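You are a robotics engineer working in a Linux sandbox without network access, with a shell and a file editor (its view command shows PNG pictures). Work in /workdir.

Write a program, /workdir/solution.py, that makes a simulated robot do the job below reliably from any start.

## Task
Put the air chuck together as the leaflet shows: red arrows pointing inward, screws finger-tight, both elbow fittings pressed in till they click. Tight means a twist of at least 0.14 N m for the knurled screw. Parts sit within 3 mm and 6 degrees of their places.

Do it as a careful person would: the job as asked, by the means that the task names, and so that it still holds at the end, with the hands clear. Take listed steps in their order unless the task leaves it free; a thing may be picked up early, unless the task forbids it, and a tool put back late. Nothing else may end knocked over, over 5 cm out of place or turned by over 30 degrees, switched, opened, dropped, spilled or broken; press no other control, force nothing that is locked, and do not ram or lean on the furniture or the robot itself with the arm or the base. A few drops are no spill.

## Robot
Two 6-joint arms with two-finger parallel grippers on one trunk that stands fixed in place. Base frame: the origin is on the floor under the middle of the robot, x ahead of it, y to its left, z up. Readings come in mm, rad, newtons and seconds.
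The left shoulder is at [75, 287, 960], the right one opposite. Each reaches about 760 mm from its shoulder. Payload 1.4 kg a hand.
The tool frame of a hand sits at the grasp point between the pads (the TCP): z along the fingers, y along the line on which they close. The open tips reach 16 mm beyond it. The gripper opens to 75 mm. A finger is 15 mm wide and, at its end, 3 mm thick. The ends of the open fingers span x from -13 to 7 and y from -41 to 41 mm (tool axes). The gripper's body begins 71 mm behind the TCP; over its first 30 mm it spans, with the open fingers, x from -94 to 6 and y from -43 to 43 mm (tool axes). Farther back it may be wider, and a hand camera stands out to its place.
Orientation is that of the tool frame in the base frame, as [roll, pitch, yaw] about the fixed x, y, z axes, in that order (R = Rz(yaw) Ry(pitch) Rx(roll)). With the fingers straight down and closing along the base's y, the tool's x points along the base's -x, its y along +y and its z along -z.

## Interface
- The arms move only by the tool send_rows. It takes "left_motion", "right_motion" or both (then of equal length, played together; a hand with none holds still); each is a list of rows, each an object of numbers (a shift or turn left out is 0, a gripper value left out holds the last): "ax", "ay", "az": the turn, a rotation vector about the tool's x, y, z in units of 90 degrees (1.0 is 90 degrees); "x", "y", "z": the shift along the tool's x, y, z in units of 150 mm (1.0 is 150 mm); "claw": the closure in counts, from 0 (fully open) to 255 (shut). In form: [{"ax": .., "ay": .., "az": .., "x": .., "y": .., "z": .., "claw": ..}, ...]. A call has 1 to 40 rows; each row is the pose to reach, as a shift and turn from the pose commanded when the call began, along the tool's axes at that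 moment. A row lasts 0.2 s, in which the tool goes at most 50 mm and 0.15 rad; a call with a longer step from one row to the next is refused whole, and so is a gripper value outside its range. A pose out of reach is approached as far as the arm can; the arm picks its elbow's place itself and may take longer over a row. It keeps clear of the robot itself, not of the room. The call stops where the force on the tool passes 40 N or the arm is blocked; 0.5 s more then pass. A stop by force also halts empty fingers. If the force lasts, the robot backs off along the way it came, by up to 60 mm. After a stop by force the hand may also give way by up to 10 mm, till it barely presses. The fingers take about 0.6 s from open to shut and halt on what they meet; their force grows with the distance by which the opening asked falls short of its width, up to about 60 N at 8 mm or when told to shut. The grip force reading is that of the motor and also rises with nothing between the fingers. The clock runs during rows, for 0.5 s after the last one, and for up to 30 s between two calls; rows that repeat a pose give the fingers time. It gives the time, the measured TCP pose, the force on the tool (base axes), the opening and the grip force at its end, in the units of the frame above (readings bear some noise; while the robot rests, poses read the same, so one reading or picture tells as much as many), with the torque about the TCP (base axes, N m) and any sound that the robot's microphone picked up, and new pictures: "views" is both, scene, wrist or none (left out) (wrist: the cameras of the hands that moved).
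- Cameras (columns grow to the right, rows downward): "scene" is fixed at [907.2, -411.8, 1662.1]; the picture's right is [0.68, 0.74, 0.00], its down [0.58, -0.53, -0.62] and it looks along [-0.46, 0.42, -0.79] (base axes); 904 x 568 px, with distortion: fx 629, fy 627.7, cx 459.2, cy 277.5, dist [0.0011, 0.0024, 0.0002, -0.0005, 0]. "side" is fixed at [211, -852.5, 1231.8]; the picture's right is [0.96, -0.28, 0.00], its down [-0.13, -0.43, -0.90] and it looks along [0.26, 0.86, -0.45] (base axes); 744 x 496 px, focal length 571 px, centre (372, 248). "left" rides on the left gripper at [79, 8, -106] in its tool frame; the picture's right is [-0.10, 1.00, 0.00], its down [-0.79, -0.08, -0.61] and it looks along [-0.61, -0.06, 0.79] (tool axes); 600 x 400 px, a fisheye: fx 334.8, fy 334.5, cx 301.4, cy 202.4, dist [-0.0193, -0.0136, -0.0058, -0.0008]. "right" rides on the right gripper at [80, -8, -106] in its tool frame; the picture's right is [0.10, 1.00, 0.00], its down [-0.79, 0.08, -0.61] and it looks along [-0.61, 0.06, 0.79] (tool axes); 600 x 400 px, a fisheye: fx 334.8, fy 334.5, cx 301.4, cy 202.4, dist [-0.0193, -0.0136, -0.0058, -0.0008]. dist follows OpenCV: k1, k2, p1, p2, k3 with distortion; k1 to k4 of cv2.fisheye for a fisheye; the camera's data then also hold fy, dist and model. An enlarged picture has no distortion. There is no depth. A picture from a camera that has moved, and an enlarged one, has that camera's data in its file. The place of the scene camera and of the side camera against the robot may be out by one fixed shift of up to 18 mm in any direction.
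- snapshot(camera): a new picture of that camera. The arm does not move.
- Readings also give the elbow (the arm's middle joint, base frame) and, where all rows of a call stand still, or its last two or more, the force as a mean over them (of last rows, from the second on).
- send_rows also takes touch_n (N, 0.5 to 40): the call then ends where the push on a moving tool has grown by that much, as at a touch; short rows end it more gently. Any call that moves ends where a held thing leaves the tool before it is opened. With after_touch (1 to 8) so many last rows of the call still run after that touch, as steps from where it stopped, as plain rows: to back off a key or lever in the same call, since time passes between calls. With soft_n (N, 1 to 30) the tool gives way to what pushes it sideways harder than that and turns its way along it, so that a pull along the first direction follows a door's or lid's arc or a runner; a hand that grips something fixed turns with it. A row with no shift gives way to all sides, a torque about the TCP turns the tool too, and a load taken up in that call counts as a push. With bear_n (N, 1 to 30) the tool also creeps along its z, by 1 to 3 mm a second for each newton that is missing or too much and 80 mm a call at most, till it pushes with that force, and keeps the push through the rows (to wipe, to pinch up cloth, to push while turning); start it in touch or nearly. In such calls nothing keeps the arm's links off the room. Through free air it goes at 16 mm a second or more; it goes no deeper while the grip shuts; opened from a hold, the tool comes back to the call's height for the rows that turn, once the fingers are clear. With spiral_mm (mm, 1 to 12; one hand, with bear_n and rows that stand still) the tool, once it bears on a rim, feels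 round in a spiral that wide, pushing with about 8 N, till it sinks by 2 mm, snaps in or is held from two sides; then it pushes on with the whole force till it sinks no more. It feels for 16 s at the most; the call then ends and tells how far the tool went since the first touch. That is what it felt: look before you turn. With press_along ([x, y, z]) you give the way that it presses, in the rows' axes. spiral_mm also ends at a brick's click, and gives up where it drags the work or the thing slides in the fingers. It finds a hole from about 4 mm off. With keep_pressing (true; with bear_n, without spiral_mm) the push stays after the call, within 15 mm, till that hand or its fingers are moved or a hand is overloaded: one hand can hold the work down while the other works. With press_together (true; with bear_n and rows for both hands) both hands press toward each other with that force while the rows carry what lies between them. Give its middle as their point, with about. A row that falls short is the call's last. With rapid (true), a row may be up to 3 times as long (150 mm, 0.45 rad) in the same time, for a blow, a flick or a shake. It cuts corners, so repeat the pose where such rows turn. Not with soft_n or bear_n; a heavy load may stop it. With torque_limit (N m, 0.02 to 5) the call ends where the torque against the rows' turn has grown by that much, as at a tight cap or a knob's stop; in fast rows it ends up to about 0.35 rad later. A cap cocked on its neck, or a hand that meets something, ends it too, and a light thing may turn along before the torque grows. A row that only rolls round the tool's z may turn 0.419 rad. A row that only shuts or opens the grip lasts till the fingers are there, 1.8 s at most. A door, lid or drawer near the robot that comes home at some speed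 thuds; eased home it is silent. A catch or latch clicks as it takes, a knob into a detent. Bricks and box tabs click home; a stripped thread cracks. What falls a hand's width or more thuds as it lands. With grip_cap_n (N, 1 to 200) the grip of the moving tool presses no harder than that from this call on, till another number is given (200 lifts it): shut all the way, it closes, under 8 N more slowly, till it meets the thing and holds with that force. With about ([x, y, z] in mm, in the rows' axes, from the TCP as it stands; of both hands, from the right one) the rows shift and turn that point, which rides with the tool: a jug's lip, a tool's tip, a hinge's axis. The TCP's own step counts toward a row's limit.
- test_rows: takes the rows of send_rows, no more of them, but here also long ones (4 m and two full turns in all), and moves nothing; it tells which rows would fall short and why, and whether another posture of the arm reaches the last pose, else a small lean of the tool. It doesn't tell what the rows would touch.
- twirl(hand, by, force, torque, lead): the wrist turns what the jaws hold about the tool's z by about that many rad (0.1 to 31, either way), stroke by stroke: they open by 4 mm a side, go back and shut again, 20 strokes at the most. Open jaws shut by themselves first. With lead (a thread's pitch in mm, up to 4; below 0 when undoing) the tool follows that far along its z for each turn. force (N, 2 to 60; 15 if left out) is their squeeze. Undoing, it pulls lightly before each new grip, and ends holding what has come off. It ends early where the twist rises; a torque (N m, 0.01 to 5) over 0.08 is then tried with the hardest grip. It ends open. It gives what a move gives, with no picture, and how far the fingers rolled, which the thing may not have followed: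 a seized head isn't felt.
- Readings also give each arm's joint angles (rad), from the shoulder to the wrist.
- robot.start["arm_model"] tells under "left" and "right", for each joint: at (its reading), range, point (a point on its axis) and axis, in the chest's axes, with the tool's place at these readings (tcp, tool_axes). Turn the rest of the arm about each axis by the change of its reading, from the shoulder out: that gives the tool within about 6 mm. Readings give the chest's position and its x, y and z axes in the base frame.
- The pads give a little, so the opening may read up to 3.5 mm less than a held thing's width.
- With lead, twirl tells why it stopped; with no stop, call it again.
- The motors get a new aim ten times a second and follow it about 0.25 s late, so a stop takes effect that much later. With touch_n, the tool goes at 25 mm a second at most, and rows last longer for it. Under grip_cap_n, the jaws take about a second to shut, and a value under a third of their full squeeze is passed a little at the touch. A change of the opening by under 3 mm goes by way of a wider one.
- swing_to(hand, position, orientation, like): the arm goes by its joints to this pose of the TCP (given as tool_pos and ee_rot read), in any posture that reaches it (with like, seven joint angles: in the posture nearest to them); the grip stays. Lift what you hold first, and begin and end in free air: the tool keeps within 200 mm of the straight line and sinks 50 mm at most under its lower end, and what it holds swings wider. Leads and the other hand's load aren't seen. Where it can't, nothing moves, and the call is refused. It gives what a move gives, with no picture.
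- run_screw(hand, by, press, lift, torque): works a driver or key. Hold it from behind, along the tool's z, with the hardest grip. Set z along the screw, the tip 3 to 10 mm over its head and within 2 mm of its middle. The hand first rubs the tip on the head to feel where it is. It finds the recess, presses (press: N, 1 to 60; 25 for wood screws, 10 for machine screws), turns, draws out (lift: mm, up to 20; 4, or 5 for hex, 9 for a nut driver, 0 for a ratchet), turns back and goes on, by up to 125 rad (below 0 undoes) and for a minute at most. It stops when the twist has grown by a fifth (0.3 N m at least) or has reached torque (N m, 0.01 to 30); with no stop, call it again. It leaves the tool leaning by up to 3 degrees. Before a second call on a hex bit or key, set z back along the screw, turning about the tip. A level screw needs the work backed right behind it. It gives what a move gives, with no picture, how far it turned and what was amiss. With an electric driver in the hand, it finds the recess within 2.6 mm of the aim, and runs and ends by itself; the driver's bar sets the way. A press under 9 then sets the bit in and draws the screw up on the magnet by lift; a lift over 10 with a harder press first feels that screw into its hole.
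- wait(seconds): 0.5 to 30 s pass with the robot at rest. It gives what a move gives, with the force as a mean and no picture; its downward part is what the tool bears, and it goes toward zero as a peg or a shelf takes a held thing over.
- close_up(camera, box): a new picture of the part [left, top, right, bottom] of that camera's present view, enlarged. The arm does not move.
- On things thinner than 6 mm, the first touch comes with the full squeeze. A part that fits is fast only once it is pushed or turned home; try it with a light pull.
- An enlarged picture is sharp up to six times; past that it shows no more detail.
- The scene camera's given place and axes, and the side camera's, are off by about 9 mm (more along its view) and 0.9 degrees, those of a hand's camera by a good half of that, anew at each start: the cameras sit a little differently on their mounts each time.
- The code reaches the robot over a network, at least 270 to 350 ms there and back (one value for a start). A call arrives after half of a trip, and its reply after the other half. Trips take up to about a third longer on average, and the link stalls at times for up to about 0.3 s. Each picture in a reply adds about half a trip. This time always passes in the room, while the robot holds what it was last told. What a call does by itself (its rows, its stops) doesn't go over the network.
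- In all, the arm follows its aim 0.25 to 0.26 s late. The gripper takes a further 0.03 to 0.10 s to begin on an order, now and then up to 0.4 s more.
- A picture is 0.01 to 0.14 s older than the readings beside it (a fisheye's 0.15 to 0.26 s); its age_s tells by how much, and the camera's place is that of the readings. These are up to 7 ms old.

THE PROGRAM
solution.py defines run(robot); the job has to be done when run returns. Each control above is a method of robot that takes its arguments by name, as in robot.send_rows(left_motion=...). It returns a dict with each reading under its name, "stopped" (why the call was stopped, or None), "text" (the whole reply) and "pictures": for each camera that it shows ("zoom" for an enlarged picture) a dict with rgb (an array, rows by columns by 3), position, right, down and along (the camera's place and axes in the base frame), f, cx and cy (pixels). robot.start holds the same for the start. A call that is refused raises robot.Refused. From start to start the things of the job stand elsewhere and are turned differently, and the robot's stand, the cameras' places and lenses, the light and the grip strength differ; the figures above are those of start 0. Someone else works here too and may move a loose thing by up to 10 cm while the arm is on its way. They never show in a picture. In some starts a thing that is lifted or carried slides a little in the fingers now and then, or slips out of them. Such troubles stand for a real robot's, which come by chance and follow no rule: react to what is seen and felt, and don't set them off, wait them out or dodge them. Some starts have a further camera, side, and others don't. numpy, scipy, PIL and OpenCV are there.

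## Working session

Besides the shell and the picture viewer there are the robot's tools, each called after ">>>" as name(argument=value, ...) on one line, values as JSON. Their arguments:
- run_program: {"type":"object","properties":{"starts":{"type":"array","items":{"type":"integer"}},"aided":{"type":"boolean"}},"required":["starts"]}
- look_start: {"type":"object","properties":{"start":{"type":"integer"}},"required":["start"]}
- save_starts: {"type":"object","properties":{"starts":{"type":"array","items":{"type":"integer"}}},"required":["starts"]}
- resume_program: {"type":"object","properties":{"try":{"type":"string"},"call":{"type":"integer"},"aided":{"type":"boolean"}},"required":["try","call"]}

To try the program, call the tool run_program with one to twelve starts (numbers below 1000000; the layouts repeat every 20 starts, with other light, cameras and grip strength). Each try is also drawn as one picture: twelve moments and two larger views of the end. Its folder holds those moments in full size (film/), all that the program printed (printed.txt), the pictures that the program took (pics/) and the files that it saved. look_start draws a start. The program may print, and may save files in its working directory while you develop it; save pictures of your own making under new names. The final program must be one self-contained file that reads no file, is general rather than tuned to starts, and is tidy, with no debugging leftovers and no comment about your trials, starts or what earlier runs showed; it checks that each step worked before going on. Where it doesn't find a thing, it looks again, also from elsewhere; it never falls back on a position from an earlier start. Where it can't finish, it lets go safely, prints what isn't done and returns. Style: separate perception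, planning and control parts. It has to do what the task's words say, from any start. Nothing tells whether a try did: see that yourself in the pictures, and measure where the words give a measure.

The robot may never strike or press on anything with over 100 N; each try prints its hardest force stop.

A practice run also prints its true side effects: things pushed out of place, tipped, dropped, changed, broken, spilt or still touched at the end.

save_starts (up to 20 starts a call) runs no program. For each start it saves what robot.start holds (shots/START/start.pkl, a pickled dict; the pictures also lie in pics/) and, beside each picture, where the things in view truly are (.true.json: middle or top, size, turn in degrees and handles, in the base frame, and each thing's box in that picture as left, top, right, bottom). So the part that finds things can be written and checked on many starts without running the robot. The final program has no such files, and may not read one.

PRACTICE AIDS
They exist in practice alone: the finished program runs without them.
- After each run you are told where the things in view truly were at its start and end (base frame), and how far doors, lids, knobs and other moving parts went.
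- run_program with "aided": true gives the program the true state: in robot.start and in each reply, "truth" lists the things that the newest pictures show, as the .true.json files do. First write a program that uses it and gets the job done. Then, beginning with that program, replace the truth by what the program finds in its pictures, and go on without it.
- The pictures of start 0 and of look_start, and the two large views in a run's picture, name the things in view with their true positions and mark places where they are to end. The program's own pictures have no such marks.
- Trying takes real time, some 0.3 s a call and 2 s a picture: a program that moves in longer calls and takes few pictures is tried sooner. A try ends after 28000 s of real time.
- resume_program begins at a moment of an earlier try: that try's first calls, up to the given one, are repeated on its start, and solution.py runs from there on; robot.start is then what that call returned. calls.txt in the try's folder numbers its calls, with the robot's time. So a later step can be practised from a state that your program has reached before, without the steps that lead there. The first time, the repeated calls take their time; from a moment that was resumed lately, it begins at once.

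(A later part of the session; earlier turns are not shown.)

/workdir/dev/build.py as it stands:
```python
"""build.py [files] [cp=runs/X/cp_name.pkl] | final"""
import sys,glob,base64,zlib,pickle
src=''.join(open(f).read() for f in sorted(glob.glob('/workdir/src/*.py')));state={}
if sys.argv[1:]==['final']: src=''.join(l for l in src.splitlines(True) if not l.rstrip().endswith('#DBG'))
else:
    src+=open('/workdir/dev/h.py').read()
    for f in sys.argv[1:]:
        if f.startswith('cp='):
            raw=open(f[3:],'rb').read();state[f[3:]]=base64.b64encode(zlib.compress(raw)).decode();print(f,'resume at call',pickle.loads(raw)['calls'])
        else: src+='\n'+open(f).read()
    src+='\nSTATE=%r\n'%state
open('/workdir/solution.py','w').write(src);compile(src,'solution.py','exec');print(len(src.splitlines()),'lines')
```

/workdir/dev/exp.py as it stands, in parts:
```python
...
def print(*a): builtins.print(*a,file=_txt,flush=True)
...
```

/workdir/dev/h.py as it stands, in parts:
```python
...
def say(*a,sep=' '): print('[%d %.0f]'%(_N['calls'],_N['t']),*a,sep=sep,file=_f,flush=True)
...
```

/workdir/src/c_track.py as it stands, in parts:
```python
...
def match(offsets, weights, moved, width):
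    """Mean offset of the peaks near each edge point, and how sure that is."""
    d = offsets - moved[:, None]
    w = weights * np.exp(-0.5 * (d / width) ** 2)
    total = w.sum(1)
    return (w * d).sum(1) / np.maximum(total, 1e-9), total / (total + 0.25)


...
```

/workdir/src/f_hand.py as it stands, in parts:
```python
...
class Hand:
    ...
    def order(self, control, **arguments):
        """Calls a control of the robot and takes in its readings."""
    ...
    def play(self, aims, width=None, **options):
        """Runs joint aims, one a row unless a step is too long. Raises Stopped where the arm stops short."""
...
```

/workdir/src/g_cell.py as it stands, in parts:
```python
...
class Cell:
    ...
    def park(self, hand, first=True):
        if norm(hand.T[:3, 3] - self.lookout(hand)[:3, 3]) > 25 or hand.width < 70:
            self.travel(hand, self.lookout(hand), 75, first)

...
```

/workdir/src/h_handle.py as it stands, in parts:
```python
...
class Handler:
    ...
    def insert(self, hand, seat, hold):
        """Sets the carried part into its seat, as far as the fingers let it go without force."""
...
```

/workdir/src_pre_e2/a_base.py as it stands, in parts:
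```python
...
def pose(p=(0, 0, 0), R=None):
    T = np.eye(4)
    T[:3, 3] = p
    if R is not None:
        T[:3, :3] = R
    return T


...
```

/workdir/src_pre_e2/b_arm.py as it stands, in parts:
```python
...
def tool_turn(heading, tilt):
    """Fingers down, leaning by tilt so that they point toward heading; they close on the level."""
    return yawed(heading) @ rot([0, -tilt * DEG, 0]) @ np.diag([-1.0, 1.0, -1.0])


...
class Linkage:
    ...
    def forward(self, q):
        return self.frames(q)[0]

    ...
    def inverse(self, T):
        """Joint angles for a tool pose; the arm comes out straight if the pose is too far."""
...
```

```bash
cd /workdir; for s in 140 141 146; do echo "== $s"; grep -E "FAILURE|LOST|SEAT|PLAN|INSPECT|CHECKPOINT n(7|8|12|18)" runs/026_start$s/log.txt | sed -E "s/ +/ /g; s/\[ /[/g" | cut -c1-150 | grep -v "SEAT.*again" | head -70; done
```

```text
== 140
[40 113] === SEAT spring [28. 0. -49.] 
[40 113] PLAN spring left True tilt 40 hd 60 -9 [0. 0. 13.] 16 spare 7.0 5.5 up [-0. 0. 1.] [-0. -0. 1.]
[63 192] INSPECT spring 2 share 1.03 90 [-0.34 -0.38 0.69 0.14 0.81 0. ]
[63 192] === SEAT spring [-14. 24.25 -49. ] 
[63 192] PLAN spring left False tilt 8 hd 0 -0 [0. 0. 13.] 16 spare 7.0 7.0 up [-0. -0. 1.] [-0. 0. 1.]
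[77 231] PLAN spring right True tilt 44 hd -0 91 [0. 0. 13.] 16 spare 7.0 2.7 up [0. 0. 1.] [0. -0. 1.]
[105 310] INSPECT spring 2 share 1.02 84 [-0.36 -0.39 0.15 -0.57 -0.38 -0. ]
[105 310] === SEAT spring [-14. -24.25 -49. ] 
[105 310] PLAN spring left True tilt 44 hd -40 -89 [0. 0. 13.] 16 spare 7.0 2.7 up [-0. -0. 1.] [-0. 0. 1.]
[131 382] INSPECT spring 2 share 1.02 89 [-0.98 0.91 0.31 -0.19 -0.02 0. ]
[134 389] INSPECT spring 2 share 1.04 96 [-0.07 -0.24 0.65 0.54 0.14 -0. ]
[138 402] INSPECT spring 2 share 0.97 43 [-0.28 -0.36 0.06 -0.67 0.05 0. ]
[138 402] === SEAT piston [0. 0. -29.] 
[144 418] PLAN piston left True tilt 36 hd -0 -9 [0. 0. 10.5] 46 spare 7.0 7.0 up [0. -0. 1.] [0. -0. 1.]
[173 497] INSPECT piston 2 share 0.70 502 [0.42 -0.39 -0.53 -0.05 -0.03 -0.01]
[173 497] === SEAT slide [0. 41.3 -12.7] 
[173 497] PLAN slide left True tilt 32 hd -93 1 [0. 2.5 6.3] 52 spare 7.0 7.0 up [0. -0. 1.] [0. -0. 1.]
[215 597] INSPECT slide 2 share 0.97 275 [0.45 -0.06 -0.07 1.61 -0.64 0.25]
[215 597] === SEAT slide [0. -41.3 -12.7] 
[215 597] PLAN slide left False tilt 0 hd -84 -135 [0. 2.5 6.3] 52 spare 7.0 7.0 up [0. -0. 1.] [0. 0. 1.]
[230 651] PLAN slide right True tilt 36 hd 45 1 [0. -2.5 6.3] 52 spare 7.0 7.0 up [0. 0. 1.] [-0. -0. 1.]
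[258 720] INSPECT slide 2 share 0.97 273 [0.52 0.23 -0.11 0.58 -0.7 0.22]
[258 720] === SEAT ring [0. 0. -6.] 
[258 720] PLAN ring left True tilt 32 hd 40 1 [-3. 73.5 1. ] 5 spare 7.0 7.0 up [0. -0. 1.] [0. -0. 1.]
[289 812] INSPECT ring 2 share 0.97 339 [-0.12 0.69 -0.38 0.24 -0.07 0. ]
[289 812] CHECKPOINT n7 real 950 cpu 139
[292 821] INSPECT slide 2 share 0.96 269 [0.47 -0.49 -0.19 -0.17 -0.4 -0.45]
[292 821] CHECKPOINT n7 real 961 cpu 141
[296 834] INSPECT slide 2 share 0.97 279 [0.58 0.4 -0.09 1.2 -0.54 0.29]
[296 834] CHECKPOINT n7 real 977 cpu 145
[296 834] === SEAT cover [0. 0. 0.] 
[296 834] PLAN cover right True tilt 28 hd -10 1 [0. -47.5 4.5] 55 spare 7.0 7.0 up [0. 0. 1.] [-0. 0. 1.]
[322 910] INSPECT cover 2 share 0.78 1483 [-0.1 -0.12 0.12 0.25 0.15 0.15]
[322 910] CHECKPOINT n8 real 1077 cpu 162
[322 910] === SEAT screw [42.43 42.43 -7. ] 
[322 910] PLAN screw right True tilt 48 hd -30 21 [0. 0. 22.] 20 spare 7.0 7.0 up [0. 0. 1.] [-0. -0. 1.]
[355 988] INSPECT screw 2 share 0.84 180 [-0.13 -0.02 5.9 -0.1 0.27 -0.05]
[511 1445] === SEAT screw [42.43 -42.43 -7. ] 
[511 1445] PLAN screw right True tilt 36 hd 0 21 [0. 0. 22.] 20 spare 7.0 7.0 up [0. 0. 1.] [0. -0. 1.]
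[543 1518] INSPECT screw 2 share 0.85 178 [-0.73 -0.26 5.96 -0.06 0.78 -0.02]
[660 1907] === SEAT screw [-42.43 42.43 -7. ] 
[660 1907] PLAN screw right True tilt 32 hd -0 31 [0. 0. 22.] 20 spare 7.0 7.0 up [-0. 0. 1.] [0. -0. 1.]
[689 1982] INSPECT screw 2 share 0.88 177 [-0.29 -0.33 5.92 -0.66 0.28 0.12]
[853 2436] === SEAT screw [-42.43 -42.43 -7. ] 
[853 2436] PLAN screw right True tilt 24 hd -0 1 [0. 0. 22.] 20 spare 7.0 7.0 up [-0. 0. 1.] [-0. -0. 1.]
[867 2469] FAILURE something is in the way beside the screw
[868 2473] PLAN screw right True tilt 20 hd -90 21 [0. 0. 22.] 20 spare 7.0 7.0 up [-0. 0. 1.] [-0. -0. 1.]
[876 2498] FAILURE something is in the way beside the screw
[877 2503] PLAN screw right True tilt 44 hd -0 1 [0. 0. 22.] 20 spare 7.0 7.0 up [-0.1 0. 1. ] [-0. -0. 1.]
[892 2542] FAILURE the screw is not in the fingers
[899 2580] PLAN screw right True tilt 32 hd -10 1 [0. 0. 22.] 20 spare 7.0 7.0 up [0.2 -0. 1. ] [0. -0. 1.]
[929 2659] FAILURE stopped in row 1 (right hand): the held thing left the tool; the commanded pose is now the measured one
[929 2659] LOST screw [514.03 -33.35 814.24] 0.0 
== 141
[40 111] === SEAT spring [28. 0. -49.] 
[40 111] PLAN spring left True tilt 44 hd -60 -11 [0. 0. 13.] 16 spare 7.0 7.0 up [-0. -0. 1.] [0. 0. 1.]
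[71 208] INSPECT spring 2 share 1.02 97 [0.17 -0.45 0.24 0.55 0.22 -0. ]
[71 208] === SEAT spring [-14. 24.25 -49. ] 
[71 208] PLAN spring left False tilt 8 hd 0 -0 [0. 0. 13.] 16 spare 7.0 7.0 up [-0. -0. 1.] [-0. 0. 1.]
[85 247] PLAN spring right True tilt 44 hd -0 89 [0. 0. 13.] 16 spare 7.0 2.7 up [0. 0. 1.] [0. 0. 1.]
[117 336] INSPECT spring 2 share 1.01 93 [0.4 -0.41 0.25 -1.04 1.25 0. ]
[117 336] === SEAT spring [-14. -24.25 -49. ] 
[117 336] PLAN spring left True tilt 44 hd -30 -91 [0. 0. 13.] 16 spare 7.0 2.7 up [-0. -0. 1.] [-0. -0. 1.]
[146 413] INSPECT spring 2 share 1.00 86 [-0.41 0.84 0.1 -0.11 -0.35 0. ]
[149 420] INSPECT spring 2 share 1.02 94 [0.14 -0.34 0.09 1.12 0.96 0. ]
[153 433] INSPECT spring 2 share 1.01 44 [1.07 -0.29 -0.22 -0.56 -0.16 0. ]
[153 433] === SEAT piston [0. 0. -29.] 
[153 433] PLAN piston left True tilt 40 hd 0 -11 [0. 0. 10.5] 46 spare 7.0 5.5 up [-0. -0. 1.] [-0. -0. 1.]
[182 510] INSPECT piston 2 share 0.81 498 [0.43 -0.41 -0.57 -0.06 -0. -0.01]
[182 510] === SEAT slide [0. 41.3 -12.7] 
[182 510] PLAN slide left True tilt 36 hd -88 -1 [0. 2.5 6.3] 52 spare 7.0 7.0 up [-0. -0. 1.] [0. -0. 1.]
[208 572] INSPECT slide 2 share 0.98 275 [-1.31 -0.16 -0.06 0.72 -0.7 -0. ]
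[208 572] === SEAT slide [0. -41.3 -12.7] 
[208 572] PLAN slide left False tilt 0 hd -80 -135 [0. 2.5 6.3] 52 spare 7.0 7.0 up [-0. -0. 1.] [0. 0. 1.]
[223 625] PLAN slide right True tilt 36 hd 45 -1 [0. -2.5 6.3] 52 spare 7.0 7.0 up [0. 0. 1.] [0. -0. 1.]
[250 690] INSPECT slide 2 share 0.96 274 [-1.25 0.16 -0.07 0.56 -0.89 0.22]
[250 690] === SEAT ring [0. 0. -6.] 
[250 690] PLAN ring left True tilt 36 hd 30 -1 [-3. 73.5 1. ] 5 spare 7.0 7.0 up [0. -0. 1.] [0. 0. 1.]
[284 781] INSPECT ring 2 share 0.98 341 [0.37 0.2 -0.32 0.06 -0.08 0. ]
[284 781] CHECKPOINT n7 real 921 cpu 132
[287 790] INSPECT slide 2 share 0.95 271 [-1.8 -0.32 -0.06 0.56 -0.86 -0.11]
[287 790] CHECKPOINT n7 real 932 cpu 135
[290 800] INSPECT slide 2 share 0.98 263 [-1.28 0.2 -0.07 0.32 -0.82 0.43]
[290 800] CHECKPOINT n7 real 944 cpu 138
[290 800] === SEAT cover [0. 0. 0.] 
[290 800] PLAN cover right True tilt 28 hd -1 -1 [0. -47.5 4.5] 55 spare 7.0 7.0 up [0. 0. 1.] [-0. 0. 1.]
[319 882] INSPECT cover 2 share 0.81 1538 [0.01 0.19 -0.11 0.01 0.28 -0.02]
[319 882] CHECKPOINT n8 real 1058 cpu 156
[319 882] === SEAT screw [42.43 42.43 -7. ] 
[319 882] PLAN screw right True tilt 48 hd -40 29 [0. 0. 22.] 20 spare 7.0 7.0 up [0. 0. 1.] [-0. 0. 1.]
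[351 956] INSPECT screw 2 share 0.86 180 [-0.26 -0.14 5.93 0.04 0.5 -0.18]
[450 1291] === SEAT screw [42.43 -42.43 -7. ] 
[450 1291] PLAN screw right True tilt 36 hd 0 19 [0. 0. 22.] 20 spare 7.0 7.0 up [0. 0. 1.] [-0. 0. 1.]
[474 1348] INSPECT screw 2 share 0.83 178 [-0.34 -0.06 5.9 0.08 1.05 0.03]
[596 1729] === SEAT screw [-42.43 42.43 -7. ] 
[596 1729] PLAN screw right True tilt 32 hd -0 29 [0. 0. 22.] 20 spare 7.0 7.0 up [-0. 0. 1.] [-0. 0. 1.]
[604 1749] FAILURE something is in the way beside the screw
[605 1753] PLAN screw right True tilt 32 hd -100 29 [0. 0. 22.] 20 spare 7.0 7.0 up [-0. 0. 1.] [-0. 0. 1.]
[640 1835] INSPECT screw 2 share 0.83 179 [-0.34 -0.2 5.95 -0.08 0.69 -0.05]
[728 2145] === SEAT screw [-42.43 -42.43 -7. ] 
[728 2145] PLAN screw right True tilt 24 hd -0 9 [0. 0. 22.] 20 spare 7.0 7.0 up [-0. 0. 1.] [-0. -0. 1.]
[736 2164] FAILURE something is in the way beside the screw
[737 2168] PLAN screw right True tilt 20 hd -90 19 [0. 0. 22.] 20 spare 7.0 7.0 up [-0. 0. 1.] [0. -0. 1.]
[745 2190] FAILURE something is in the way beside the screw
[746 2194] FAILURE no grip takes the screw to its seat
[748 2212] PLAN screw right True tilt 36 hd -0 -1 [0. 0. 22.] 20 spare 7.0 7.0 up [0. -0. 1.] [0. 0. 1.]
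[756 2234] FAILURE something is in the way beside the screw
[757 2239] PLAN screw right True tilt 36 hd -100 -1 [0. 0. 22.] 20 spare 7.0 7.0 up [0.1 -0. 1. ] [0. 0. 1.]
[765 2264] FAILURE the screw is not where it was
[768 2275] PLAN screw right True tilt 48 hd 0 -1 [0. 0. 22.] 20 spare 7.0 7.0 up [-0. -0. 1.] [-0. -0. 1.]
[779 2303] FAILURE something is in the way beside the screw
[780 2308] PLAN screw right True tilt 24 hd -90 9 [0. 0. 22.] 20 spare 7.0 7.0 up [-0.1 -0. 1. ] [-0. -0. 1.]
[788 2332] FAILURE something is in the way beside the screw
[789 2336] FAILURE no grip takes the screw to its seat
[791 2355] PLAN screw right True tilt 36 hd 0 -1 [0. 0. 22.] 20 spare 7.0 7.0 up [0. 0. 1.] [0. 0. 1.]
[799 2378] FAILURE something is in the way beside the screw
[800 2382] PLAN screw right True tilt 36 hd -100 -1 [0. 0. 22.] 20 spare 7.0 7.0 up [0.1 0. 1. ] [0. 0. 1.]
[808 2407] FAILURE something is in the way beside the screw
[809 2411] PLAN screw right True tilt 56 hd 10 -1 [0. 0. 22.] 20 spare 1.6 7.0 up [0.1 0. 1. ] [-0. -0. 1.]
[817 2436] FAILURE something is in the way beside the screw
[818 2441] PLAN screw right True tilt 56 hd 10 -1 [0. 0. 22.] 20 spare 4.0 7.0 up [0.1 0. 1. ] [-0. -0. 1.]
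[826 2463] FAILURE something is in the way beside the screw
[827 2468] PLAN screw right True tilt 56 hd 20 -1 [0. 0. 22.] 20 spare 2.7 7.0 up [0.1 0. 1. ] [-0. -0. 1.]
[835 2491] FAILURE something is in the way beside the screw
== 146
[40 112] === SEAT spring [28. 0. -49.] 
[40 112] PLAN spring left True tilt 40 hd 50 -20 [0. 0. 13.] 16 spare 7.0 4.0 up [-0. -0. 1.] [0. -0. 1.]
[81 237] INSPECT spring 2 share 1.03 94 [-0.33 -0.02 0.56 -0.76 -0.07 0. ]
[81 237] === SEAT spring [-14. 24.25 -49. ] 
[81 237] PLAN spring left False tilt 8 hd 0 -0 [0. 0. 13.] 16 spare 7.0 7.0 up [-0. -0. 1.] [-0. 0. 1.]
[95 275] PLAN spring right True tilt 44 hd -0 90 [0. 0. 13.] 16 spare 7.0 2.7 up [0. 0. 1.] [0. 0. 1.]
[122 349] INSPECT spring 2 share 0.99 82 [-0.84 -0.95 0.6 0.09 -1.19 -0.01]
[122 349] === SEAT spring [-14. -24.25 -49. ] 
[122 349] PLAN spring left True tilt 44 hd -30 -90 [0. 0. 13.] 16 spare 7.0 2.7 up [-0. -0. 1.] [-0. -0. 1.]
[151 426] INSPECT spring 2 share 0.97 86 [-0.42 0.47 0.24 0.36 0.21 -0. ]
[154 433] INSPECT spring 2 share 1.03 93 [-0.25 0.13 0.64 0.21 0.14 0. ]
[158 445] INSPECT spring 2 share 0.98 40 [-1.38 -0.8 0.14 -0.14 0.75 0. ]
[158 445] === SEAT piston [0. 0. -29.] 
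[158 445] PLAN piston left True tilt 44 hd -0 -0 [0. 0. 10.5] 46 spare 7.0 4.0 up [0. -0. 1.] [0. -0. 1.]
[205 564] INSPECT piston 2 share 0.80 501 [0.54 -0.41 -0.64 0.13 -0.02 -0.01]
[205 564] === SEAT slide [0. 41.3 -12.7] 
[205 564] PLAN slide left True tilt 36 hd -104 -0 [0. 2.5 6.3] 52 spare 7.0 7.0 up [0. -0. 1.] [-0. -0. 1.]
[244 657] INSPECT slide 2 share 0.95 275 [0.14 -0.32 -0.14 -0.38 -0.98 0.77]
[244 657] === SEAT slide [0. -41.3 -12.7] 
[244 657] PLAN slide left False tilt 0 hd 84 -0 [0. -2.5 6.3] 52 spare 7.0 7.0 up [0. 0. 1.] [0. 0. 1.]
[259 712] PLAN slide right True tilt 36 hd -0 -0 [0. -2.5 6.3] 52 spare 7.0 7.0 up [0. 0. 1.] [-0. 0. 1.]
[285 773] INSPECT slide 2 share 0.93 275 [-0.74 -0.12 -0. 0.66 -0.79 0.63]
[285 773] === SEAT ring [0. 0. -6.] 
[285 773] PLAN ring left True tilt 36 hd 40 -0 [-3. 73.5 1. ] 5 spare 7.0 7.0 up [0. -0. 1.] [-0. -0. 1.]
[315 860] INSPECT ring 2 share 0.91 341 [0.18 0.49 -0.29 0.04 -0.02 0. ]
[315 860] CHECKPOINT n7 real 1014 cpu 138
[318 867] INSPECT slide 2 share 0.96 268 [0.14 -0.17 -0.03 -0. -0.98 0.64]
[318 867] CHECKPOINT n7 real 1025 cpu 140
[321 877] INSPECT slide 2 share 0.94 274 [-0.74 0.05 -0.08 0.39 -0.74 0.83]
[321 877] CHECKPOINT n7 real 1039 cpu 144
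[321 877] === SEAT cover [0. 0. 0.] 
[321 877] PLAN cover right True tilt 28 hd 10 -10 [-8.25 -46.78 4.5 ] 55 spare 7.0 7.0 up [0. 0. 1.] [0. 0. 1.]
[347 948] INSPECT cover 2 share 0.67 1453 [0.06 -0.14 -0.13 0.18 0.18 -0.17]
[347 948] CHECKPOINT n8 real 1134 cpu 158
[347 948] === SEAT screw [42.43 42.43 -7. ] 
[347 948] PLAN screw right True tilt 48 hd -20 30 [0. 0. 22.] 20 spare 7.0 7.0 up [-0. -0. 1.] [-0. -0. 1.]
[371 1006] INSPECT screw 2 share 0.82 180 [-0.12 -0.03 5.97 -0.1 0.62 0.15]
[489 1378] === SEAT screw [42.43 -42.43 -7. ] 
[489 1378] PLAN screw right True tilt 36 hd -0 20 [0. 0. 22.] 20 spare 7.0 7.0 up [0. -0. 1.] [-0. 0. 1.]
[517 1443] INSPECT screw 2 share 0.79 178 [-0.57 -0.21 5.99 -0.28 0.89 0.13]
[638 1825] === SEAT screw [-42.43 42.43 -7. ] 
[638 1825] PLAN screw right True tilt 32 hd -0 30 [0. 0. 22.] 20 spare 7.0 7.0 up [-0. 0. 1.] [-0. -0. 1.]
[675 1911] INSPECT screw 2 share 0.75 175 [-0.34 -0.16 5.93 -0.63 0.95 0.21]
[761 2232] === SEAT screw [-42.43 -42.43 -7. ] 
[761 2232] PLAN screw right True tilt 24 hd -0 10 [0. 0. 22.] 20 spare 7.0 7.0 up [-0. 0. 1.] [-0. 0. 1.]
[769 2252] FAILURE something is in the way beside the screw
[770 2257] PLAN screw right True tilt 24 hd 80 10 [0. 0. 22.] 20 spare 7.0 7.0 up [-0. 0. 1.] [-0. 0. 1.]
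[778 2280] FAILURE something is in the way beside the screw
[779 2285] FAILURE no grip takes the screw to its seat
[781 2302] PLAN screw right True tilt 36 hd -0 -0 [0. 0. 22.] 20 spare 7.0 7.0 up [-0. 0. 1.] [-0. -0. 1.]
[789 2325] FAILURE something is in the way beside the screw
[790 2329] PLAN screw right True tilt 36 hd -100 -0 [0. 0. 22.] 20 spare 7.0 7.0 up [-0. -0. 1.] [-0. -0. 1.]
[798 2355] FAILURE something is in the way beside the screw
[799 2360] PLAN screw right True tilt 48 hd -20 -0 [0. 0. 22.] 20 spare 1.6 7.0 up [-0. -0. 1.] [-0. 0. 1.]
[834 2447] INSPECT screw 2 share 0.81 178 [0.02 0.06 5.95 -0.03 -0.3 0.06]
[908 2736] CHECKPOINT n12 real 3405 cpu 307
[908 2736] === SEAT block [42. 0. 5.] 
[908 2736] PLAN block right True tilt 44 hd 1 -0 [0. 0. 11.] 12 spare 7.0 7.0 up [-0. 0. 1.] [0. -0. 1.]
[946 2821] INSPECT block 2 share 0.72 201 [-0.12 -0.72 0.07 -1.37 -0.71 0.45]
[946 2821] === SEAT block [0. 42. 5.] 
[946 2821] PLAN block right True tilt 40 hd 92 -0 [0. 0. 11.] 24 spare 7.0 7.0 up [-0. -0. 1.] [-0. 0. 1.]
[975 2899] INSPECT block 2 share 0.82 185 [-0.21 -0.97 0.04 -2.61 0.69 -1.19]
[975 2899] === SEAT block [0. -42. 5.] 
[983 2926] PLAN block right True tilt 32 hd 99 -0 [0. 0. 11.] 24 spare 7.0 7.0 up [0. 0. 1.] [0. -0. 1.]
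[1014 2997] INSPECT block 2 share 0.83 176 [0.34 0.8 -0.09 1.03 -0.4 -0.35]
[1014 2997] === SEAT block [-42. 0. 5.] 
[1014 2997] PLAN block right True tilt 28 hd 5 -0 [0. 0. 11.] 12 spare 7.0 7.0 up [-0. 0. 1.] [0. -0. 1.]
[1043 3066] INSPECT block 2 share 0.81 209 [-0.19 -0.27 -0.02 -0.82 1.04 1.57]
[1043 3066] === SEAT elbow [-106. 25. -30.] 
[1043 3066] PLAN elbow right True tilt 24 hd 3 -0 [0. 0. 9.] 14 spare 7.0 7.0 up [-0. 0. 1.] [0. 0. 1.]
```

```bash
cd /workdir && KEEP=zzz W=200 N=75 dev/L 026_start141 "728 2145. === SEAT" "route cost|watch from"
```

```text
728 === SEAT screw [-42.43 -42.43 -7. ] 
728 PLAN screw right True tilt 24 hd -0 9 [0. 0. 22.] 20 spare 7.0 7.0 up [-0. 0. 1.] [-0. -0. 1.]
729 follow right err [10.47 16.34 -37.48 22.79 2.84 -5.45] way [-1. 1. 1. -1. -1. -1.] run [0. 549.26 16.9 -571.14 0. 0. ]
730 look screw share 0.87 82 moved [1.05 1.83 0.88] yaw -0.0
730 shot 108 look
731 follow right err [7.72 5.27 -30.02 15.4 0.22 -8.42] way [-1. 1. 1. -1. -1. 1.] run [-8.68 38.98 79.58 -120.68 -0.75 10.17]
732 follow right err [5.64 4.02 -32. 19.08 0.08 -4.05] way [-1. 1. 1. -1. -1. 1.] run [-8.33 48.38 57.35 -96.22 -0.22 8.42]
733 look screw share 0.92 82 moved [1.16 0.25 -0.31] yaw 0.0
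733 shot 109 look
733 grasp off [8.39 0.51 2.32] [-0.03 0.46 0.59]
734 follow right err [0.63 12.33 -35.98 19.28 -1.37 0.37] way [-0.99 -1. -1. 1. -0.99 1. ] run [0.01 -12.94 -6.14 19.15 0.01 -0. ]
735 follow right err [3.97 1.06 -27.36 12.81 3.38 -2.98] way [-1. 1. 1. -1. 0.66 1. ] run [-5.31 14.12 70.89 -56.44 1.65 4.56]
736 look screw share 0.91 83 moved [0.38 0.2 0.12] yaw 0.0
736 shot 110 look
736 grasp off [8.71 1.62 2.29] [-0.28 0.66 0.48]
736 FAILURE something is in the way beside the screw
737 follow right err [2.12 26.42 -44.93 22.86 5.16 0.31] way [-1. -1. -1. 1. 0.68 1. ] run [0. -127.44 -105.84 232.95 0.02 -0. ]
737 PLAN screw right True tilt 20 hd -90 19 [0. 0. 22.] 20 spare 7.0 7.0 up [-0. 0. 1.] [0. -0. 1.]
738 follow right err [9.32 8.44 -39.16 10.16 12.15 -5.36] way [1. 1. 0.96 -1. 1. 1. ] run [-0. 113.68 1.96 -3.35 462.37 -0. ]
739 look screw share 0.90 82 moved [0.05 -0.67 -0.97] yaw -90.0
739 shot 111 look
740 follow right err [0.82 2.74 -33.32 11.65 6.01 -3.81] way [-1. 1. 1. -1. -1. 1.] run [-9.51 38.21 89.54 -107.12 -12.83 5.13]
741 follow right err [0.84 -6.63 -36.52 25.83 4.88 -2.38] way [-1. 1. 1. -1. -1. 1.] run [-0.82 42.88 63.95 -87.77 -6.17 3.81]
742 look screw share 0.97 76 moved [-0.98 -2.23 0.11] yaw -90.0
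742 shot 112 look
742 grasp off [5.31 -8.95 9.3 ] [0.86 0.56 -0.15]
743 follow right err [0.14 11.18 -41.15 15.47 -0.14 0.44] way [-1. -1. -1. 1. -0.99 1. ] run [0. -11.82 -7.54 18.28 0.01 -0. ]
744 follow right err [0.87 9.42 -35.11 12.98 -0.56 -5.96] way [-1. 1. 1. -1. -1. -0.31] run [-4.12 17.47 87.73 -60.21 -5.18 -1.31]
745 look screw share 0.95 70 moved [0.25 -0.57 -0.13] yaw -90.0
745 shot 113 look
745 grasp off [2.89 -7.57 2.93] [0.66 0.17 0.16]
745 FAILURE something is in the way beside the screw
746 follow right err [1.6 29.1 -46.04 16.33 -0.92 -3.35] way [-1. -1. -1. 1. -1. -0.32] run [0. -105.53 -117.52 222.81 -0. -0.01]
746 CHECKPOINT nogrip746 real 2760 cpu 256
746 FAILURE no grip takes the screw to its seat
747 follow right err [-2.26 16.55 -16.09 -4.48 3.18 -13.57] way [1. -1. 1. -1. -1. -1.] run [291.14 -713.15 554.29 -3.62 -327.83 -1250.84]
748 survey ('elbow', 0.8, 420.0, -459.0, 756.0, 8) ('elbow', 0.76, 413.0, -409.0, 756.0, 6) ('block', 0.82, 387.0, -228.0, 756.0, 11) ('block', 0.8, 400.0, -315.0, 756.0, 9) ('block', 0.76, 405.0, -35
748 shot 114 survey
748 PLAN screw right True tilt 36 hd -0 -1 [0. 0. 22.] 20 spare 7.0 7.0 up [0. -0. 1.] [0. 0. 1.]
749 follow right err [3.53 6.08 -32.98 15.92 -8.45 -5.84] way [-1. 1. 1. -1. -1. -1.] run [-384.29 444.81 97.31 -892.47 0. -309.28]
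750 look screw share 0.60 82 moved [1.36 3.32 -0.04] yaw -0.0
750 shot 115 look
751 follow right err [3.32 0.81 -24.54 14.54 1.6 -8.3 ] way [0.28 1. 1. -1. 1. 1. ] run [1.28 63.84 71.95 -126.31 14.52 13.7 ]
752 follow right err [4.4 -3.22 -23.48 16.42 -2.27 -8.1 ] way [0.71 1. 1. -1. -0.61 1. ] run [-0.04 65.72 45.7 -102.01 -1.61 8.3 ]
753 look screw share 0.64 90 moved [-0.34 1.97 1.15] yaw -0.0
753 shot 116 look
753 grasp off [9.27 0.96 -0.46] [0.17 0.56 0.97]
754 follow right err [5.46 15.53 -33.67 21.27 -6.12 -1.7 ] way [1. -1. -1. 1. -0.63 1. ] run [3.47 -16.13 -4.65 20.73 -0.03 -0. ]
755 follow right err [3.33 2.38 -28.97 21.58 4.65 -6.41] way [-1. 1. 1. -1. 1. 1.] run [-13.76 13.24 67.78 -58.3 10.46 12.93]
756 look screw share 0.86 90 moved [-1.8 -1.86 0.06] yaw -0.0
756 shot 117 look
756 grasp off [8.87 0.61 -0.52] [-0.24 0.16 0.6 ]
756 FAILURE something is in the way beside the screw
757 follow right err [5.1 20.67 -29.42 9.33 3.39 0.35] way [-1. -1. -1. 1. 1. 1.] run [0. -162.14 -88.36 250.03 0.56 -0. ]
757 PLAN screw right True tilt 36 hd -100 -1 [0. 0. 22.] 20 spare 7.0 7.0 up [0.1 -0. 1. ] [0. 0. 1.]
758 follow right err [4.48 7.66 -46.07 8.74 7.53 -12.05] way [1. 1. -0.61 0.19 1. 1. ] run [-0. 448.46 0.39 -0.81 846.08 1902.16]
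759 look screw share 0.81 83 moved [-1.97 0.86 1.49] yaw -100.0
759 shot 118 look
760 follow right err [3.16 -1.46 -32.09 2.27 4.33 -7.87] way [-1. 1. 1. -1. -1. 1.] run [-4.95 25.65 111.09 -104.35 -7.72 11.43]
761 follow right err [-0.72 -0.69 -29.98 8.52 1.96 -6.21] way [-1. 1. 1. -1. -1. 1.] run [-3.16 42.46 61.13 -72.21 -4.33 7.87]
762 look screw share 0.90 76 moved [-1.12 -1.03 0.63] yaw -100.1
762 shot 119 look
762 grasp off [4.13 -7.93 5.54] [0.98 0.1 -0.42]
763 follow right err [-1.82 8.29 -42.96 12.18 -3.53 -0.44] way [-1. -1. -1. 1. -1. 1.] run [-0. -9.87 -6.8 16.69 0. -0. ]
764 follow right err [4.2 3.32 -34.57 20.17 22.99 -9.93] way [0.32 1. 1. -1. 0.72 1. ] run [1.32 12.94 86.26 -39.79 1.72 5.16]
765 look screw share 0.38 73 moved [-6.07 -9.28 -4.42] yaw -100.0
765 shot 120 look
765 FAILURE the screw is not where it was
766 follow right err [5.82 31.42 -50.18 14.03 9.42 -0.14] way [1. -1. -1. 1. 1. 1.] run [2.86 -86.53 -115.04 201.4 0.49 -0. ]
767 follow right err [-0.02 19.35 -18.03 -0.2 5.92 -13.93] way [1. -1. 1. -1. -1. -1.] run [153.71 -914.97 850.82 -19.35 -670.68 -1572.05]
768 survey ('elbow', 0.8, 420.0, -459.0, 756.0, 8) ('elbow', 0.76, 413.0, -409.0, 756.0, 6) ('block', 0.82, 387.0, -228.0, 756.0, 11) ('block', 0.8, 400.0, -315.0, 756.0, 9) ('block', 0.76, 405.0, -35
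768 shot 121 survey
768 PLAN screw right True tilt 48 hd 0 -1 [0. 0. 22.] 20 spare 7.0 7.0 up [-0. -0. 1.] [-0. -0. 1.]
769 follow right err [1.82 2.35 -26.31 15.74 -11.39 -6.14] way [-1. 1. 1. -1. -0.99 -1. ] run [-432.38 362.89 355.59 -1291.37 0.01 -285.67]
770 look screw share 0.61 86 moved [-0.24 1.38 1.19] yaw 0.0
```

```bash
cd /workdir && cat > dev/d1.py <<'E'
import sys,re,numpy as np
np.set_printoptions(precision=0,suppress=True,linewidth=200)
run,side=sys.argv[1:3];acc=[];n0=0
def flush(n):
    global acc
    if acc: print('   ..%d n=%d'%(n,len(acc)),np.median(acc,0))
    acc=[]
for l in open(f'/workdir/runs/{run}/log.txt'):
    m=re.match(r'\[(\d+) ',l)
    if not m: continue
    n=int(m[1])
    if n<int(sys.argv[3]): continue
    if 'follow '+side in l: acc.append([float(x) for x in l.split('err [')[1].split(']')[0].split()])
    elif 'TEXT' in l and side in l or ('SEAT' in l and 'again' not in l): flush(n);print(re.sub(r' +',' ',l.strip())[:130])
flush(n)
E
python dev/d1.py 026_start141 right 290 | head -60
```

```text
[290 800] === SEAT cover [0. 0. 0.]
   ..319 n=11 [-0.  9.  2.  1. -3.  1.]
[319 882] === SEAT screw [42.43 42.43 -7. ]
   ..450 n=12 [-0.  3.  2. -0.  0.  1.]
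[450 1291] === SEAT screw [ 42.43 -42.43 -7. ]
   ..481 n=10 [-0.  0.  1. -1. -1. -2.]
[481 1376] TEXT ['stopped in row 19 (right hand): the torque grew by the amount asked']
   ..582 n=31 [  0.  13. -32.  31.  -2.  -9.]
[582 1694] TEXT ['stopped in row 11 (right hand): the torque grew by the amount asked']
   ..596 n=6 [ 0.  2. -2.  5. -1. -5.]
[596 1729] === SEAT screw [-42.43 42.43 -7. ]
   ..728 n=20 [  1.   2. -18.   4.   0.  -5.]
[728 2145] === SEAT screw [-42.43 -42.43 -7. ]
   ..870 n=93 [  2.   8. -34.  18.   0.  -4.]
```

```bash
cd /workdir && python dev/d1.py 026_start140 right 322 | head -40; python dev/d1.py 026_start146 right 347 | head -50;  python dev/d1.py 026_start146 left 347 | head -30; KEEP=zzz W=200 N=50 dev/L 026_start141 "474 1348. INSPECT" "route cost|watch from|shot"
```

```text
[322 910] === SEAT screw [42.43 42.43 -7. ]
   ..511 n=12 [ 0.  3.  0. -2.  2. -0.]
[511 1445] === SEAT screw [ 42.43 -42.43 -7. ]
   ..587 n=23 [ 1.  3. -2.  0.  0. -1.]
[587 1682] TEXT ['stopped in row 20 (right hand): the torque grew by the amount asked']
   ..646 n=19 [  0.   6. -24.  26.  -3.  -8.]
[646 1870] TEXT ['stopped in row 18 (right hand): the torque grew by the amount asked']
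   ..660 n=6 [-0. -3.  4. -6. -3. -1.]
[660 1907] === SEAT screw [-42.43 42.43 -7. ]
   ..853 n=10 [-1.  2.  7. -5. -2. -6.]
[853 2436] === SEAT screw [-42.43 -42.43 -7. ]
   ..929 n=44 [  0.  11. -24.   1.   2.  -4.]
[929 2659] TEXT ['stopped in row 1 (right hand): the held thing left the tool']
   ..990 n=19 [-0. -0.  1.  1.  1.  4.]
[347 948] === SEAT screw [42.43 42.43 -7. ]
   ..489 n=8 [-0.  3.  2. -0. -0. -0.]
[489 1378] === SEAT screw [ 42.43 -42.43 -7. ]
   ..529 n=10 [ 0.  3.  0. -2.  0. -2.]
[529 1492] TEXT ['stopped in row 23 (right hand): the torque grew by the amount asked']
   ..626 n=32 [ -0.   6. -26.  23.  -2.  -5.]
[626 1794] TEXT ['stopped in row 9 (right hand): the torque grew by the amount asked']
   ..638 n=4 [ 1.  5. -0.  3. -1. -1.]
[638 1825] === SEAT screw [-42.43 42.43 -7. ]
   ..761 n=17 [ -1.   3. -11.   7.   0.  -3.]
[761 2232] === SEAT screw [-42.43 -42.43 -7. ]
   ..841 n=41 [  0.   9. -24.  17.  -0.  -6.]
[841 2484] TEXT ['stopped in row 30 (right hand): the torque grew by the amount asked']
   ..895 n=9 [  0.   3. -10.   6.  -0.   0.]
[895 2700] TEXT ['stopped in row 22 (right hand): the torque grew by the amount asked']
   ..908 n=5 [ 1.  2.  4. -3. -2. -5.]
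[908 2736] === SEAT block [42. 0. 5.]
   ..946 n=10 [ 0. -0.  8. -8.  0. -0.]
[946 2821] === SEAT block [ 0. 42. 5.]
   ..975 n=11 [ 1. -2. 16.  1.  2.  0.]
[975 2899] === SEAT block [ 0. -42. 5.]
   ..1014 n=13 [-2.  5. -4.  8. -1. -7.]
[1014 2997] === SEAT block [-42. 0. 5.]
   ..1043 n=9 [-1.  1. -1. -1. -0. -3.]
[1043 3066] === SEAT elbow [-106. 25. -30.]
   ..1075 n=11 [ 2.  6. -5.  2. -0. -1.]
[1075 3136] === SEAT elbow [-106. -25. -30.]
   ..1123 n=15 [ 2.  5. -6.  6.  0. -2.]
[347 948] === SEAT screw [42.43 42.43 -7. ]
   ..459 n=26 [-0.  1. -6.  2. -1. -0.]
[459 1291] TEXT ['stopped in row 10 (left hand): the torque grew by the amount asked']
   ..489 n=12 [ 1.  2. -4. 10.  7.  5.]
[489 1378] === SEAT screw [ 42.43 -42.43 -7. ]
   ..638 n=3 [ 7. -7. -7.  4.  2. 12.]
[638 1825] === SEAT screw [-42.43 42.43 -7. ]
   ..684 n=6 [ -1.  24. -48.  29.  -4.   0.]
[684 1943] TEXT ['stopped in row 3 (left hand): the torque grew by the amount asked']
   ..748 n=14 [ -2.   3. -10.   8.  -3.  -5.]
[748 2196] TEXT ['stopped in row 22 (left hand): the torque grew by the amount asked']
   ..761 n=5 [-1. -2. 11. -6.  5.  4.]
[761 2232] === SEAT screw [-42.43 -42.43 -7. ]
   ..908 n=3 [  1. -17.  11.  -2.  -2.  12.]
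[908 2736] === SEAT block [42. 0. 5.]
   ..946 n=1 [  4. -16.  39. -24.  -3.  11.]
[946 2821] === SEAT block [ 0. 42. 5.]
   ..975 n=2 [ 7. -3. 12. -3. -3.  9.]
[975 2899] === SEAT block [ 0. -42. 5.]
   ..1014 n=3 [ 2.  4.  4. -0.  1.  5.]
[1014 2997] === SEAT block [-42. 0. 5.]
   ..1043 n=2 [-1. -8. 13. -5. -3.  7.]
[1043 3066] === SEAT elbow [-106. 25. -30.]
   ..1075 n=1 [  3.   0.  16. -20.  -1.   6.]
[1075 3136] === SEAT elbow [-106. -25. -30.]
   ..1123 n=2 [  0.  -6.  18. -11.  -6.   6.]
```

```bash
cd /workdir && grep -h -A12 -E "\] test " runs/025_start12[13]/log.txt runs/024_start1{21,31}/log.txt 2>/dev/null | cut -c1-260 | head -50; grep -n "swing" runs/025_start121/calls.txt | head; sed -n '478,484p' runs/026_start141/calls.txt | cut -c1-200; grep -n -B4 -A14 "^\[481 1376\] TEXT" runs/026_start141/log.txt | cut -c1-220
```

```text
[41 131] test the left arm fell short True False
[42 132] anchored [-0.35 -2.84  5.65 -3.9  -1.3  -1.61]
[43 133] after [-0.73 -0.89  3.26 -2.54 -1.72 -1.56]
[43 133] parked [ 1.78 -0.05  3.62  0.28  0.05  1.  ]
[44 138]    follow left err [ 3.09 -1.31 -2.44  9.19  0.31 -2.53] way [-1. -1.  1. -1. -1. -1.] run [-644.28 -914.78 1341.81 -476.69 -106.66 -558.03]
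[44 138] parked [ 5.92 -1.2  -2.41  9.21  1.85 -2.36]
[44 138] === SEAT spring [ 28.   0. -49.] 
[44 138] route cost 1.20
[44 138] PLAN spring left True tilt 44 hd -60 -10 [ 0.  0. 13.] 16 spare 7.0 7.0 up [-0. -0.  1.] [0. 0. 1.]
[45 144]    follow left err [-2.7   1.79  1.43  4.46  2.05 -0.07] way [-1.  1.  1. -1. -1. -1.] run [ -371.85   334.23   232.2   -515.59  -760.52 -1350.79]
[46 144]  look spring share 1.00 60 moved [ 1.42 -1.99 -0.53] yaw -60.0
[46 144]    shot 3 look
[47 148]    follow left err [-0.08 -3.47  8.33 -4.64 -3.04  6.06] way [ 1.  1.  1. -1. -1.  1.] run [   9.5    77.6    38.28 -124.2    -1.69    3.17]
42:42 131.7 s swing_to
478 1364.8 s close_up
479 1367.6 s send_rows
480 1369.1 s send_rows
481 1376.1 s send_rows
482 1377.3 s send_rows
483 1378.9 s send_rows
484 1384.4 s send_rows
700-[478 1364]   screw at 0.76 [ 0.12 -0.08  5.99]
701-[478 1364]   poise [-1.1   0.85  3.02]
702-[479 1368]    follow right err [ 0.36 -2.15  0.65 -2.05  1.04 -2.35] way [-1.    1.    0.46 -1.    1.    1.  ] run [-0.95  7.78  1.46 -4.05 -0.   -0.  ]
703-[479 1368]   poise [0.55 0.37 1.13]
704:[481 1376] TEXT ['stopped in row 19 (right hand): the torque grew by the amount asked']
705-[481 1376]  turn 80 -9 width 18.9 twist None [0.97 0.02 0.94]
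706-[484 1384]    follow right err [  2.1   30.68 -49.38  34.16 -13.34 -15.74] way [-1.  1. -1.  1. -1. -1.] run [ -295.54   332.11  -723.29   804.43 -1339.61 -1407.32]
707-[485 1384]   register right share 0.89 378 corr [ 0.69 -0.62  1.19] [-0.04 -0.22  0.03]
708-[485 1384]   screw at 0.73 [ 0.04 -0.15  5.35]
709-[485 1384]   poise [-0.72  4.6  -2.13]
710-[486 1388]    follow right err [  2.52  15.96 -32.22  39.29  -7.31 -14.63] way [-1.   -1.   -0.    0.87  1.    1.  ] run [ -4.95 -30.68  -1.     1.87  12.64  18.75]
711-[486 1388]   poise [-3.3   1.67 -1.02]
712-[487 1390]    follow right err [ -2.02  15.29 -36.18  40.75  -5.98 -14.73] way [-1.   -1.    0.46 -0.2   1.    1.  ] run [ -2.7  -15.97  -0.54   0.8   -0.    -0.  ]
713-[487 1390]   poise [-1.1  -1.22  0.43]
714-[489 1400]  turn 80 -29 width 18.4 twist 0.06 [-0.06 -0.65  2.58]
715-[492 1410]    follow right err [ -0.06   8.32 -22.03  25.44  -6.36 -11.63] way [-1.  1. -1.  1. -1. -1.] run [ -342.81   331.92  -721.59   801.57 -1588.09 -1823.26]
716-[493 1410]   register right share 0.87 406 corr [-0.01  0.17 -0.13] [0.02 0.04 0.02]
717-[493 1410]   screw at 0.75 [ 0.02 -0.05  5.03]
718-[493 1410]   poise [-2.02  2.99  0.53]
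```

```bash
cd /workdir && cat > dev/x12.py <<'E'
def exp(cell):
    R,L=cell.right,cell.left
    A,B=(R.linkage.inverse(pose(p,tool_turn(0,t))) for p,t in(((330,-300,960),12),((470,-280,900),25)))
    def ab(tag):
        R.play(list(np.linspace(R.aim,A,12))+[A]*2);R.play(list(np.linspace(A,B,14))+[B]*3);say(tag,(R.q-B)*1e3,R.linkage.forward(R.q)[:3,3]-R.linkage.forward(B)[:3,3])
    def anchor(h,q):
        T=h.linkage.forward(q);q0=h.q.copy();t=_N['t']
        h.order(h.robot.swing_to,hand=h.side,position=T[:3,3].tolist(),orientation=Rotation.from_matrix(T[:3,:3]).as_euler('xyz').tolist(),like=np.insert(q,2,0).tolist());h.aim=q.copy();say(' anchored',h.side,(h.q-q0)*1e3,_N['t']-t)
    cell.park(L)
    for i in range(3): ab('base')
    anchor(L,L.aim);ab('after left swing')
    try: L.play([L.aim+np.eye(6)[5]*.1*k for k in range(1,10)],torque_limit=.02)
    except Stopped as e: say('stop',e)
    ab('after left stop');ab('again')
    anchor(R,R.aim);ab('after own anchor');ab('again')
    for i in range(3): anchor(R,R.aim)
    ab('after 3 anchors')
    try: L.play([L.aim-np.eye(6)[5]*.1*k for k in range(1,10)],touch_n=.5)
    except Stopped as e: say('stop',e)
    ab('after left touch stop')
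    anchor(R,R.q);ab('after anchor at reading')
    try: R.play([R.aim+np.array([.03,0,0,0,.05,.1])*k for k in range(1,10)],torque_limit=.02)
    except Stopped as e: say('stop',e)
    ab('after own stop')
    anchor(R,R.aim);ab('after own anchor')
    anchor(L,L.q);cell.park(L);ab('end')
    try: L.play(list(np.linspace(L.aim,L.linkage.inverse(pose((400,300,960),tool_turn(0,0)))+[0,0,0,0,0,2.4],30)))
    except Stopped as e: say('stop',e)
    ab('after left fell short')
E
python dev/build.py dev/x12.py
```

```text
2682 lines
```

>>> run_program(starts=[0])

```text
start 0: the program ran to its end; ended at 150 s after 44 calls; force stops 0; side effects: none; picture: runs/027_start0/film.png
truly, at the start (base frame, mm): green spring middle [411.0, 381.0, 768.0], turned -90.0 degrees; green spring middle [411.0, 326.0, 768.0], turned -90.0 degrees; green spring middle [412.0, 271.0, 768.0], turned -90.0 degrees; bronze piston middle [619.0, 408.0, 748.0], turned -96.0 degrees; wedge slide middle [436.0, 212.0, 764.0], turned 4.0 degrees; wedge slide middle [437.0, 160.0, 764.0], turned -4.0 degrees; red seal ring middle [642.0, 214.0, 757.0], turned -100.0 degrees; chuck cover middle [595.0, -257.0, 759.0], turned -101.0 degrees; locating block middle [392.0, -203.0, 769.0], turned 3.0 degrees; locating block middle [392.0, -247.0, 769.0], turned -3.0 degrees; locating block middle [392.0, -291.0, 769.0], turned 3.0 degrees; locating block middle [392.0, -335.0, 770.0], turned -3.0 degrees; knurled screw middle [448.0, -218.0, 761.0], turned -90.0 degrees; knurled screw middle [448.0, -288.0, 761.0], turned -90.0 degrees; knurled screw middle [448.0, -358.0, 761.0], turned -90.0 degrees; knurled screw middle [447.0, -428.0, 761.0], turned -90.0 degrees
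truly, at the end (base frame, mm): green spring middle [411.0, 381.0, 768.0], turned -90.0 degrees; green spring middle [411.0, 326.0, 768.0], turned -90.0 degrees; green spring middle [412.0, 271.0, 768.0], turned -90.0 degrees; bronze piston middle [619.0, 408.0, 748.0], turned -96.0 degrees; wedge slide middle [436.0, 212.0, 764.0], turned 4.0 degrees; wedge slide middle [437.0, 160.0, 764.0], turned -4.0 degrees; red seal ring middle [642.0, 214.0, 757.0], turned -100.0 degrees; chuck cover middle [595.0, -257.0, 759.0], turned -101.0 degrees; locating block middle [392.0, -203.0, 769.0], turned 3.0 degrees; locating block middle [392.0, -247.0, 769.0], turned -3.0 degrees; locating block middle [392.0, -291.0, 769.0], turned 3.0 degrees; locating block middle [392.0, -335.0, 770.0], turned -3.0 degrees; knurled screw middle [448.0, -218.0, 761.0], turned -90.0 degrees; knurled screw middle [448.0, -288.0, 761.0], turned -90.0 degrees; knurled screw middle [448.0, -358.0, 761.0], turned -90.0 degrees; knurled screw middle [447.0, -428.0, 761.0], turned -90.0 degrees
```

```bash
cd /workdir && grep -v follow runs/027_start0/log.txt | cut -c1-200
```

```text
[3 12] base [ -8.43  -7.82   6.02  12.07 -10.32 -10.71] [-4.17 -2.4   0.48]
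[5 20] base [ -5.67 -10.55   9.43  11.72  -6.2   -5.9 ] [-5.   -1.79  0.53]
[7 28] base [-5.92 -9.67 10.03 17.11 -8.1  -9.37] [-6.52 -1.8  -0.3 ]
[8 28]  anchored left [ 0.01 -0.55 -0.13  0.46 -0.22 -1.44] 1.0
[10 36] after left swing [ -7.22 -10.67  12.45  10.79  -8.42 -10.88] [-5.69 -2.3  -0.28]
[13 48] after left stop [ -3.85 -14.61  11.73   3.63  -6.25  -3.83] [-3.59 -0.89  1.89]
[15 56] again [-4.53 -5.87  3.87 12.02 -9.69 -5.69] [-3.67 -0.67  0.38]
[16 57]  anchored right [-0.01  0.14 -0.17 -0.18  0.   -0.  ] 1.0
[18 65] after own anchor [-0.81 -6.01  6.37 15.53 -3.1  -2.5 ] [-5.29 -0.2  -0.52]
[20 73] again [ -4.   -10.3    8.22  15.62  -5.89  -7.94] [-5.59 -1.28  0.57]
[21 74]  anchored right [ 0.19  0.15 -0.18 -0.19 -0.05  0.06] 1.1000000000000085
[22 75]  anchored right [-0.01  0.4  -1.    0.64  0.   -0.01] 1.0
[23 76]  anchored right [-0.01  0.14 -0.17 -0.18  0.   -0.  ] 1.0
[25 84] after 3 anchors [ -9.03  -5.87   7.41  14.31 -11.86  -9.65] [-5.24 -2.39 -0.82]
[26 85] TEXT ["stopped in row 2 (left hand): the force on the tool changed by as much as was asked; the commanded pose now lies on the row's line, as far along as the tool got"]
[26 85] stop stopped in row 2 (left hand): the force on the tool changed by as much as was asked; the commanded pose now lies on the row's line, as far along as the tool got
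[28 93] after left touch stop [-15.62 -14.65  19.44  26.34 -20.05 -18.02] [-11.25  -4.29  -1.72]
[29 94]  anchored right [-1.61 -1.51  1.33 -0.67 -2.26 -1.34] 1.0
[31 102] after anchor at reading [-1.84 -8.92  8.37 10.04 -5.71 -5.94] [-4.43 -0.29  0.32]
[34 113] after own stop [-3.93 -7.47  8.58 13.65 -6.13 -5.48] [-5.4  -1.1  -0.51]
[35 114]  anchored right [-0.01  0.4  -1.    0.65  0.   -0.01] 1.2000000000000028
[37 122] after own anchor [ -4.33 -13.79  15.28  10.07  -6.12  -2.65] [-6.25 -1.18  0.12]
[38 123]  anchored left [0. 0. 0. 0. 0. 0.] 1.0
[41 136] end [-1.97 -9.89  9.54  6.57 -5.83 -3.57] [-3.92 -0.2   0.55]
[42 142] TEXT ['left hand out of reach, approached as far as the arm can: row 27 (row 27: joint 6 at its end (1 is at the shoulder); short by 5.0 mm and 0.087 rad)']
[42 142] stop the left arm fell short
[44 150] after left fell short [ -3.82 -15.02  19.16   9.46  -8.12  -9.6 ] [-7.25 -0.99 -0.54]
```

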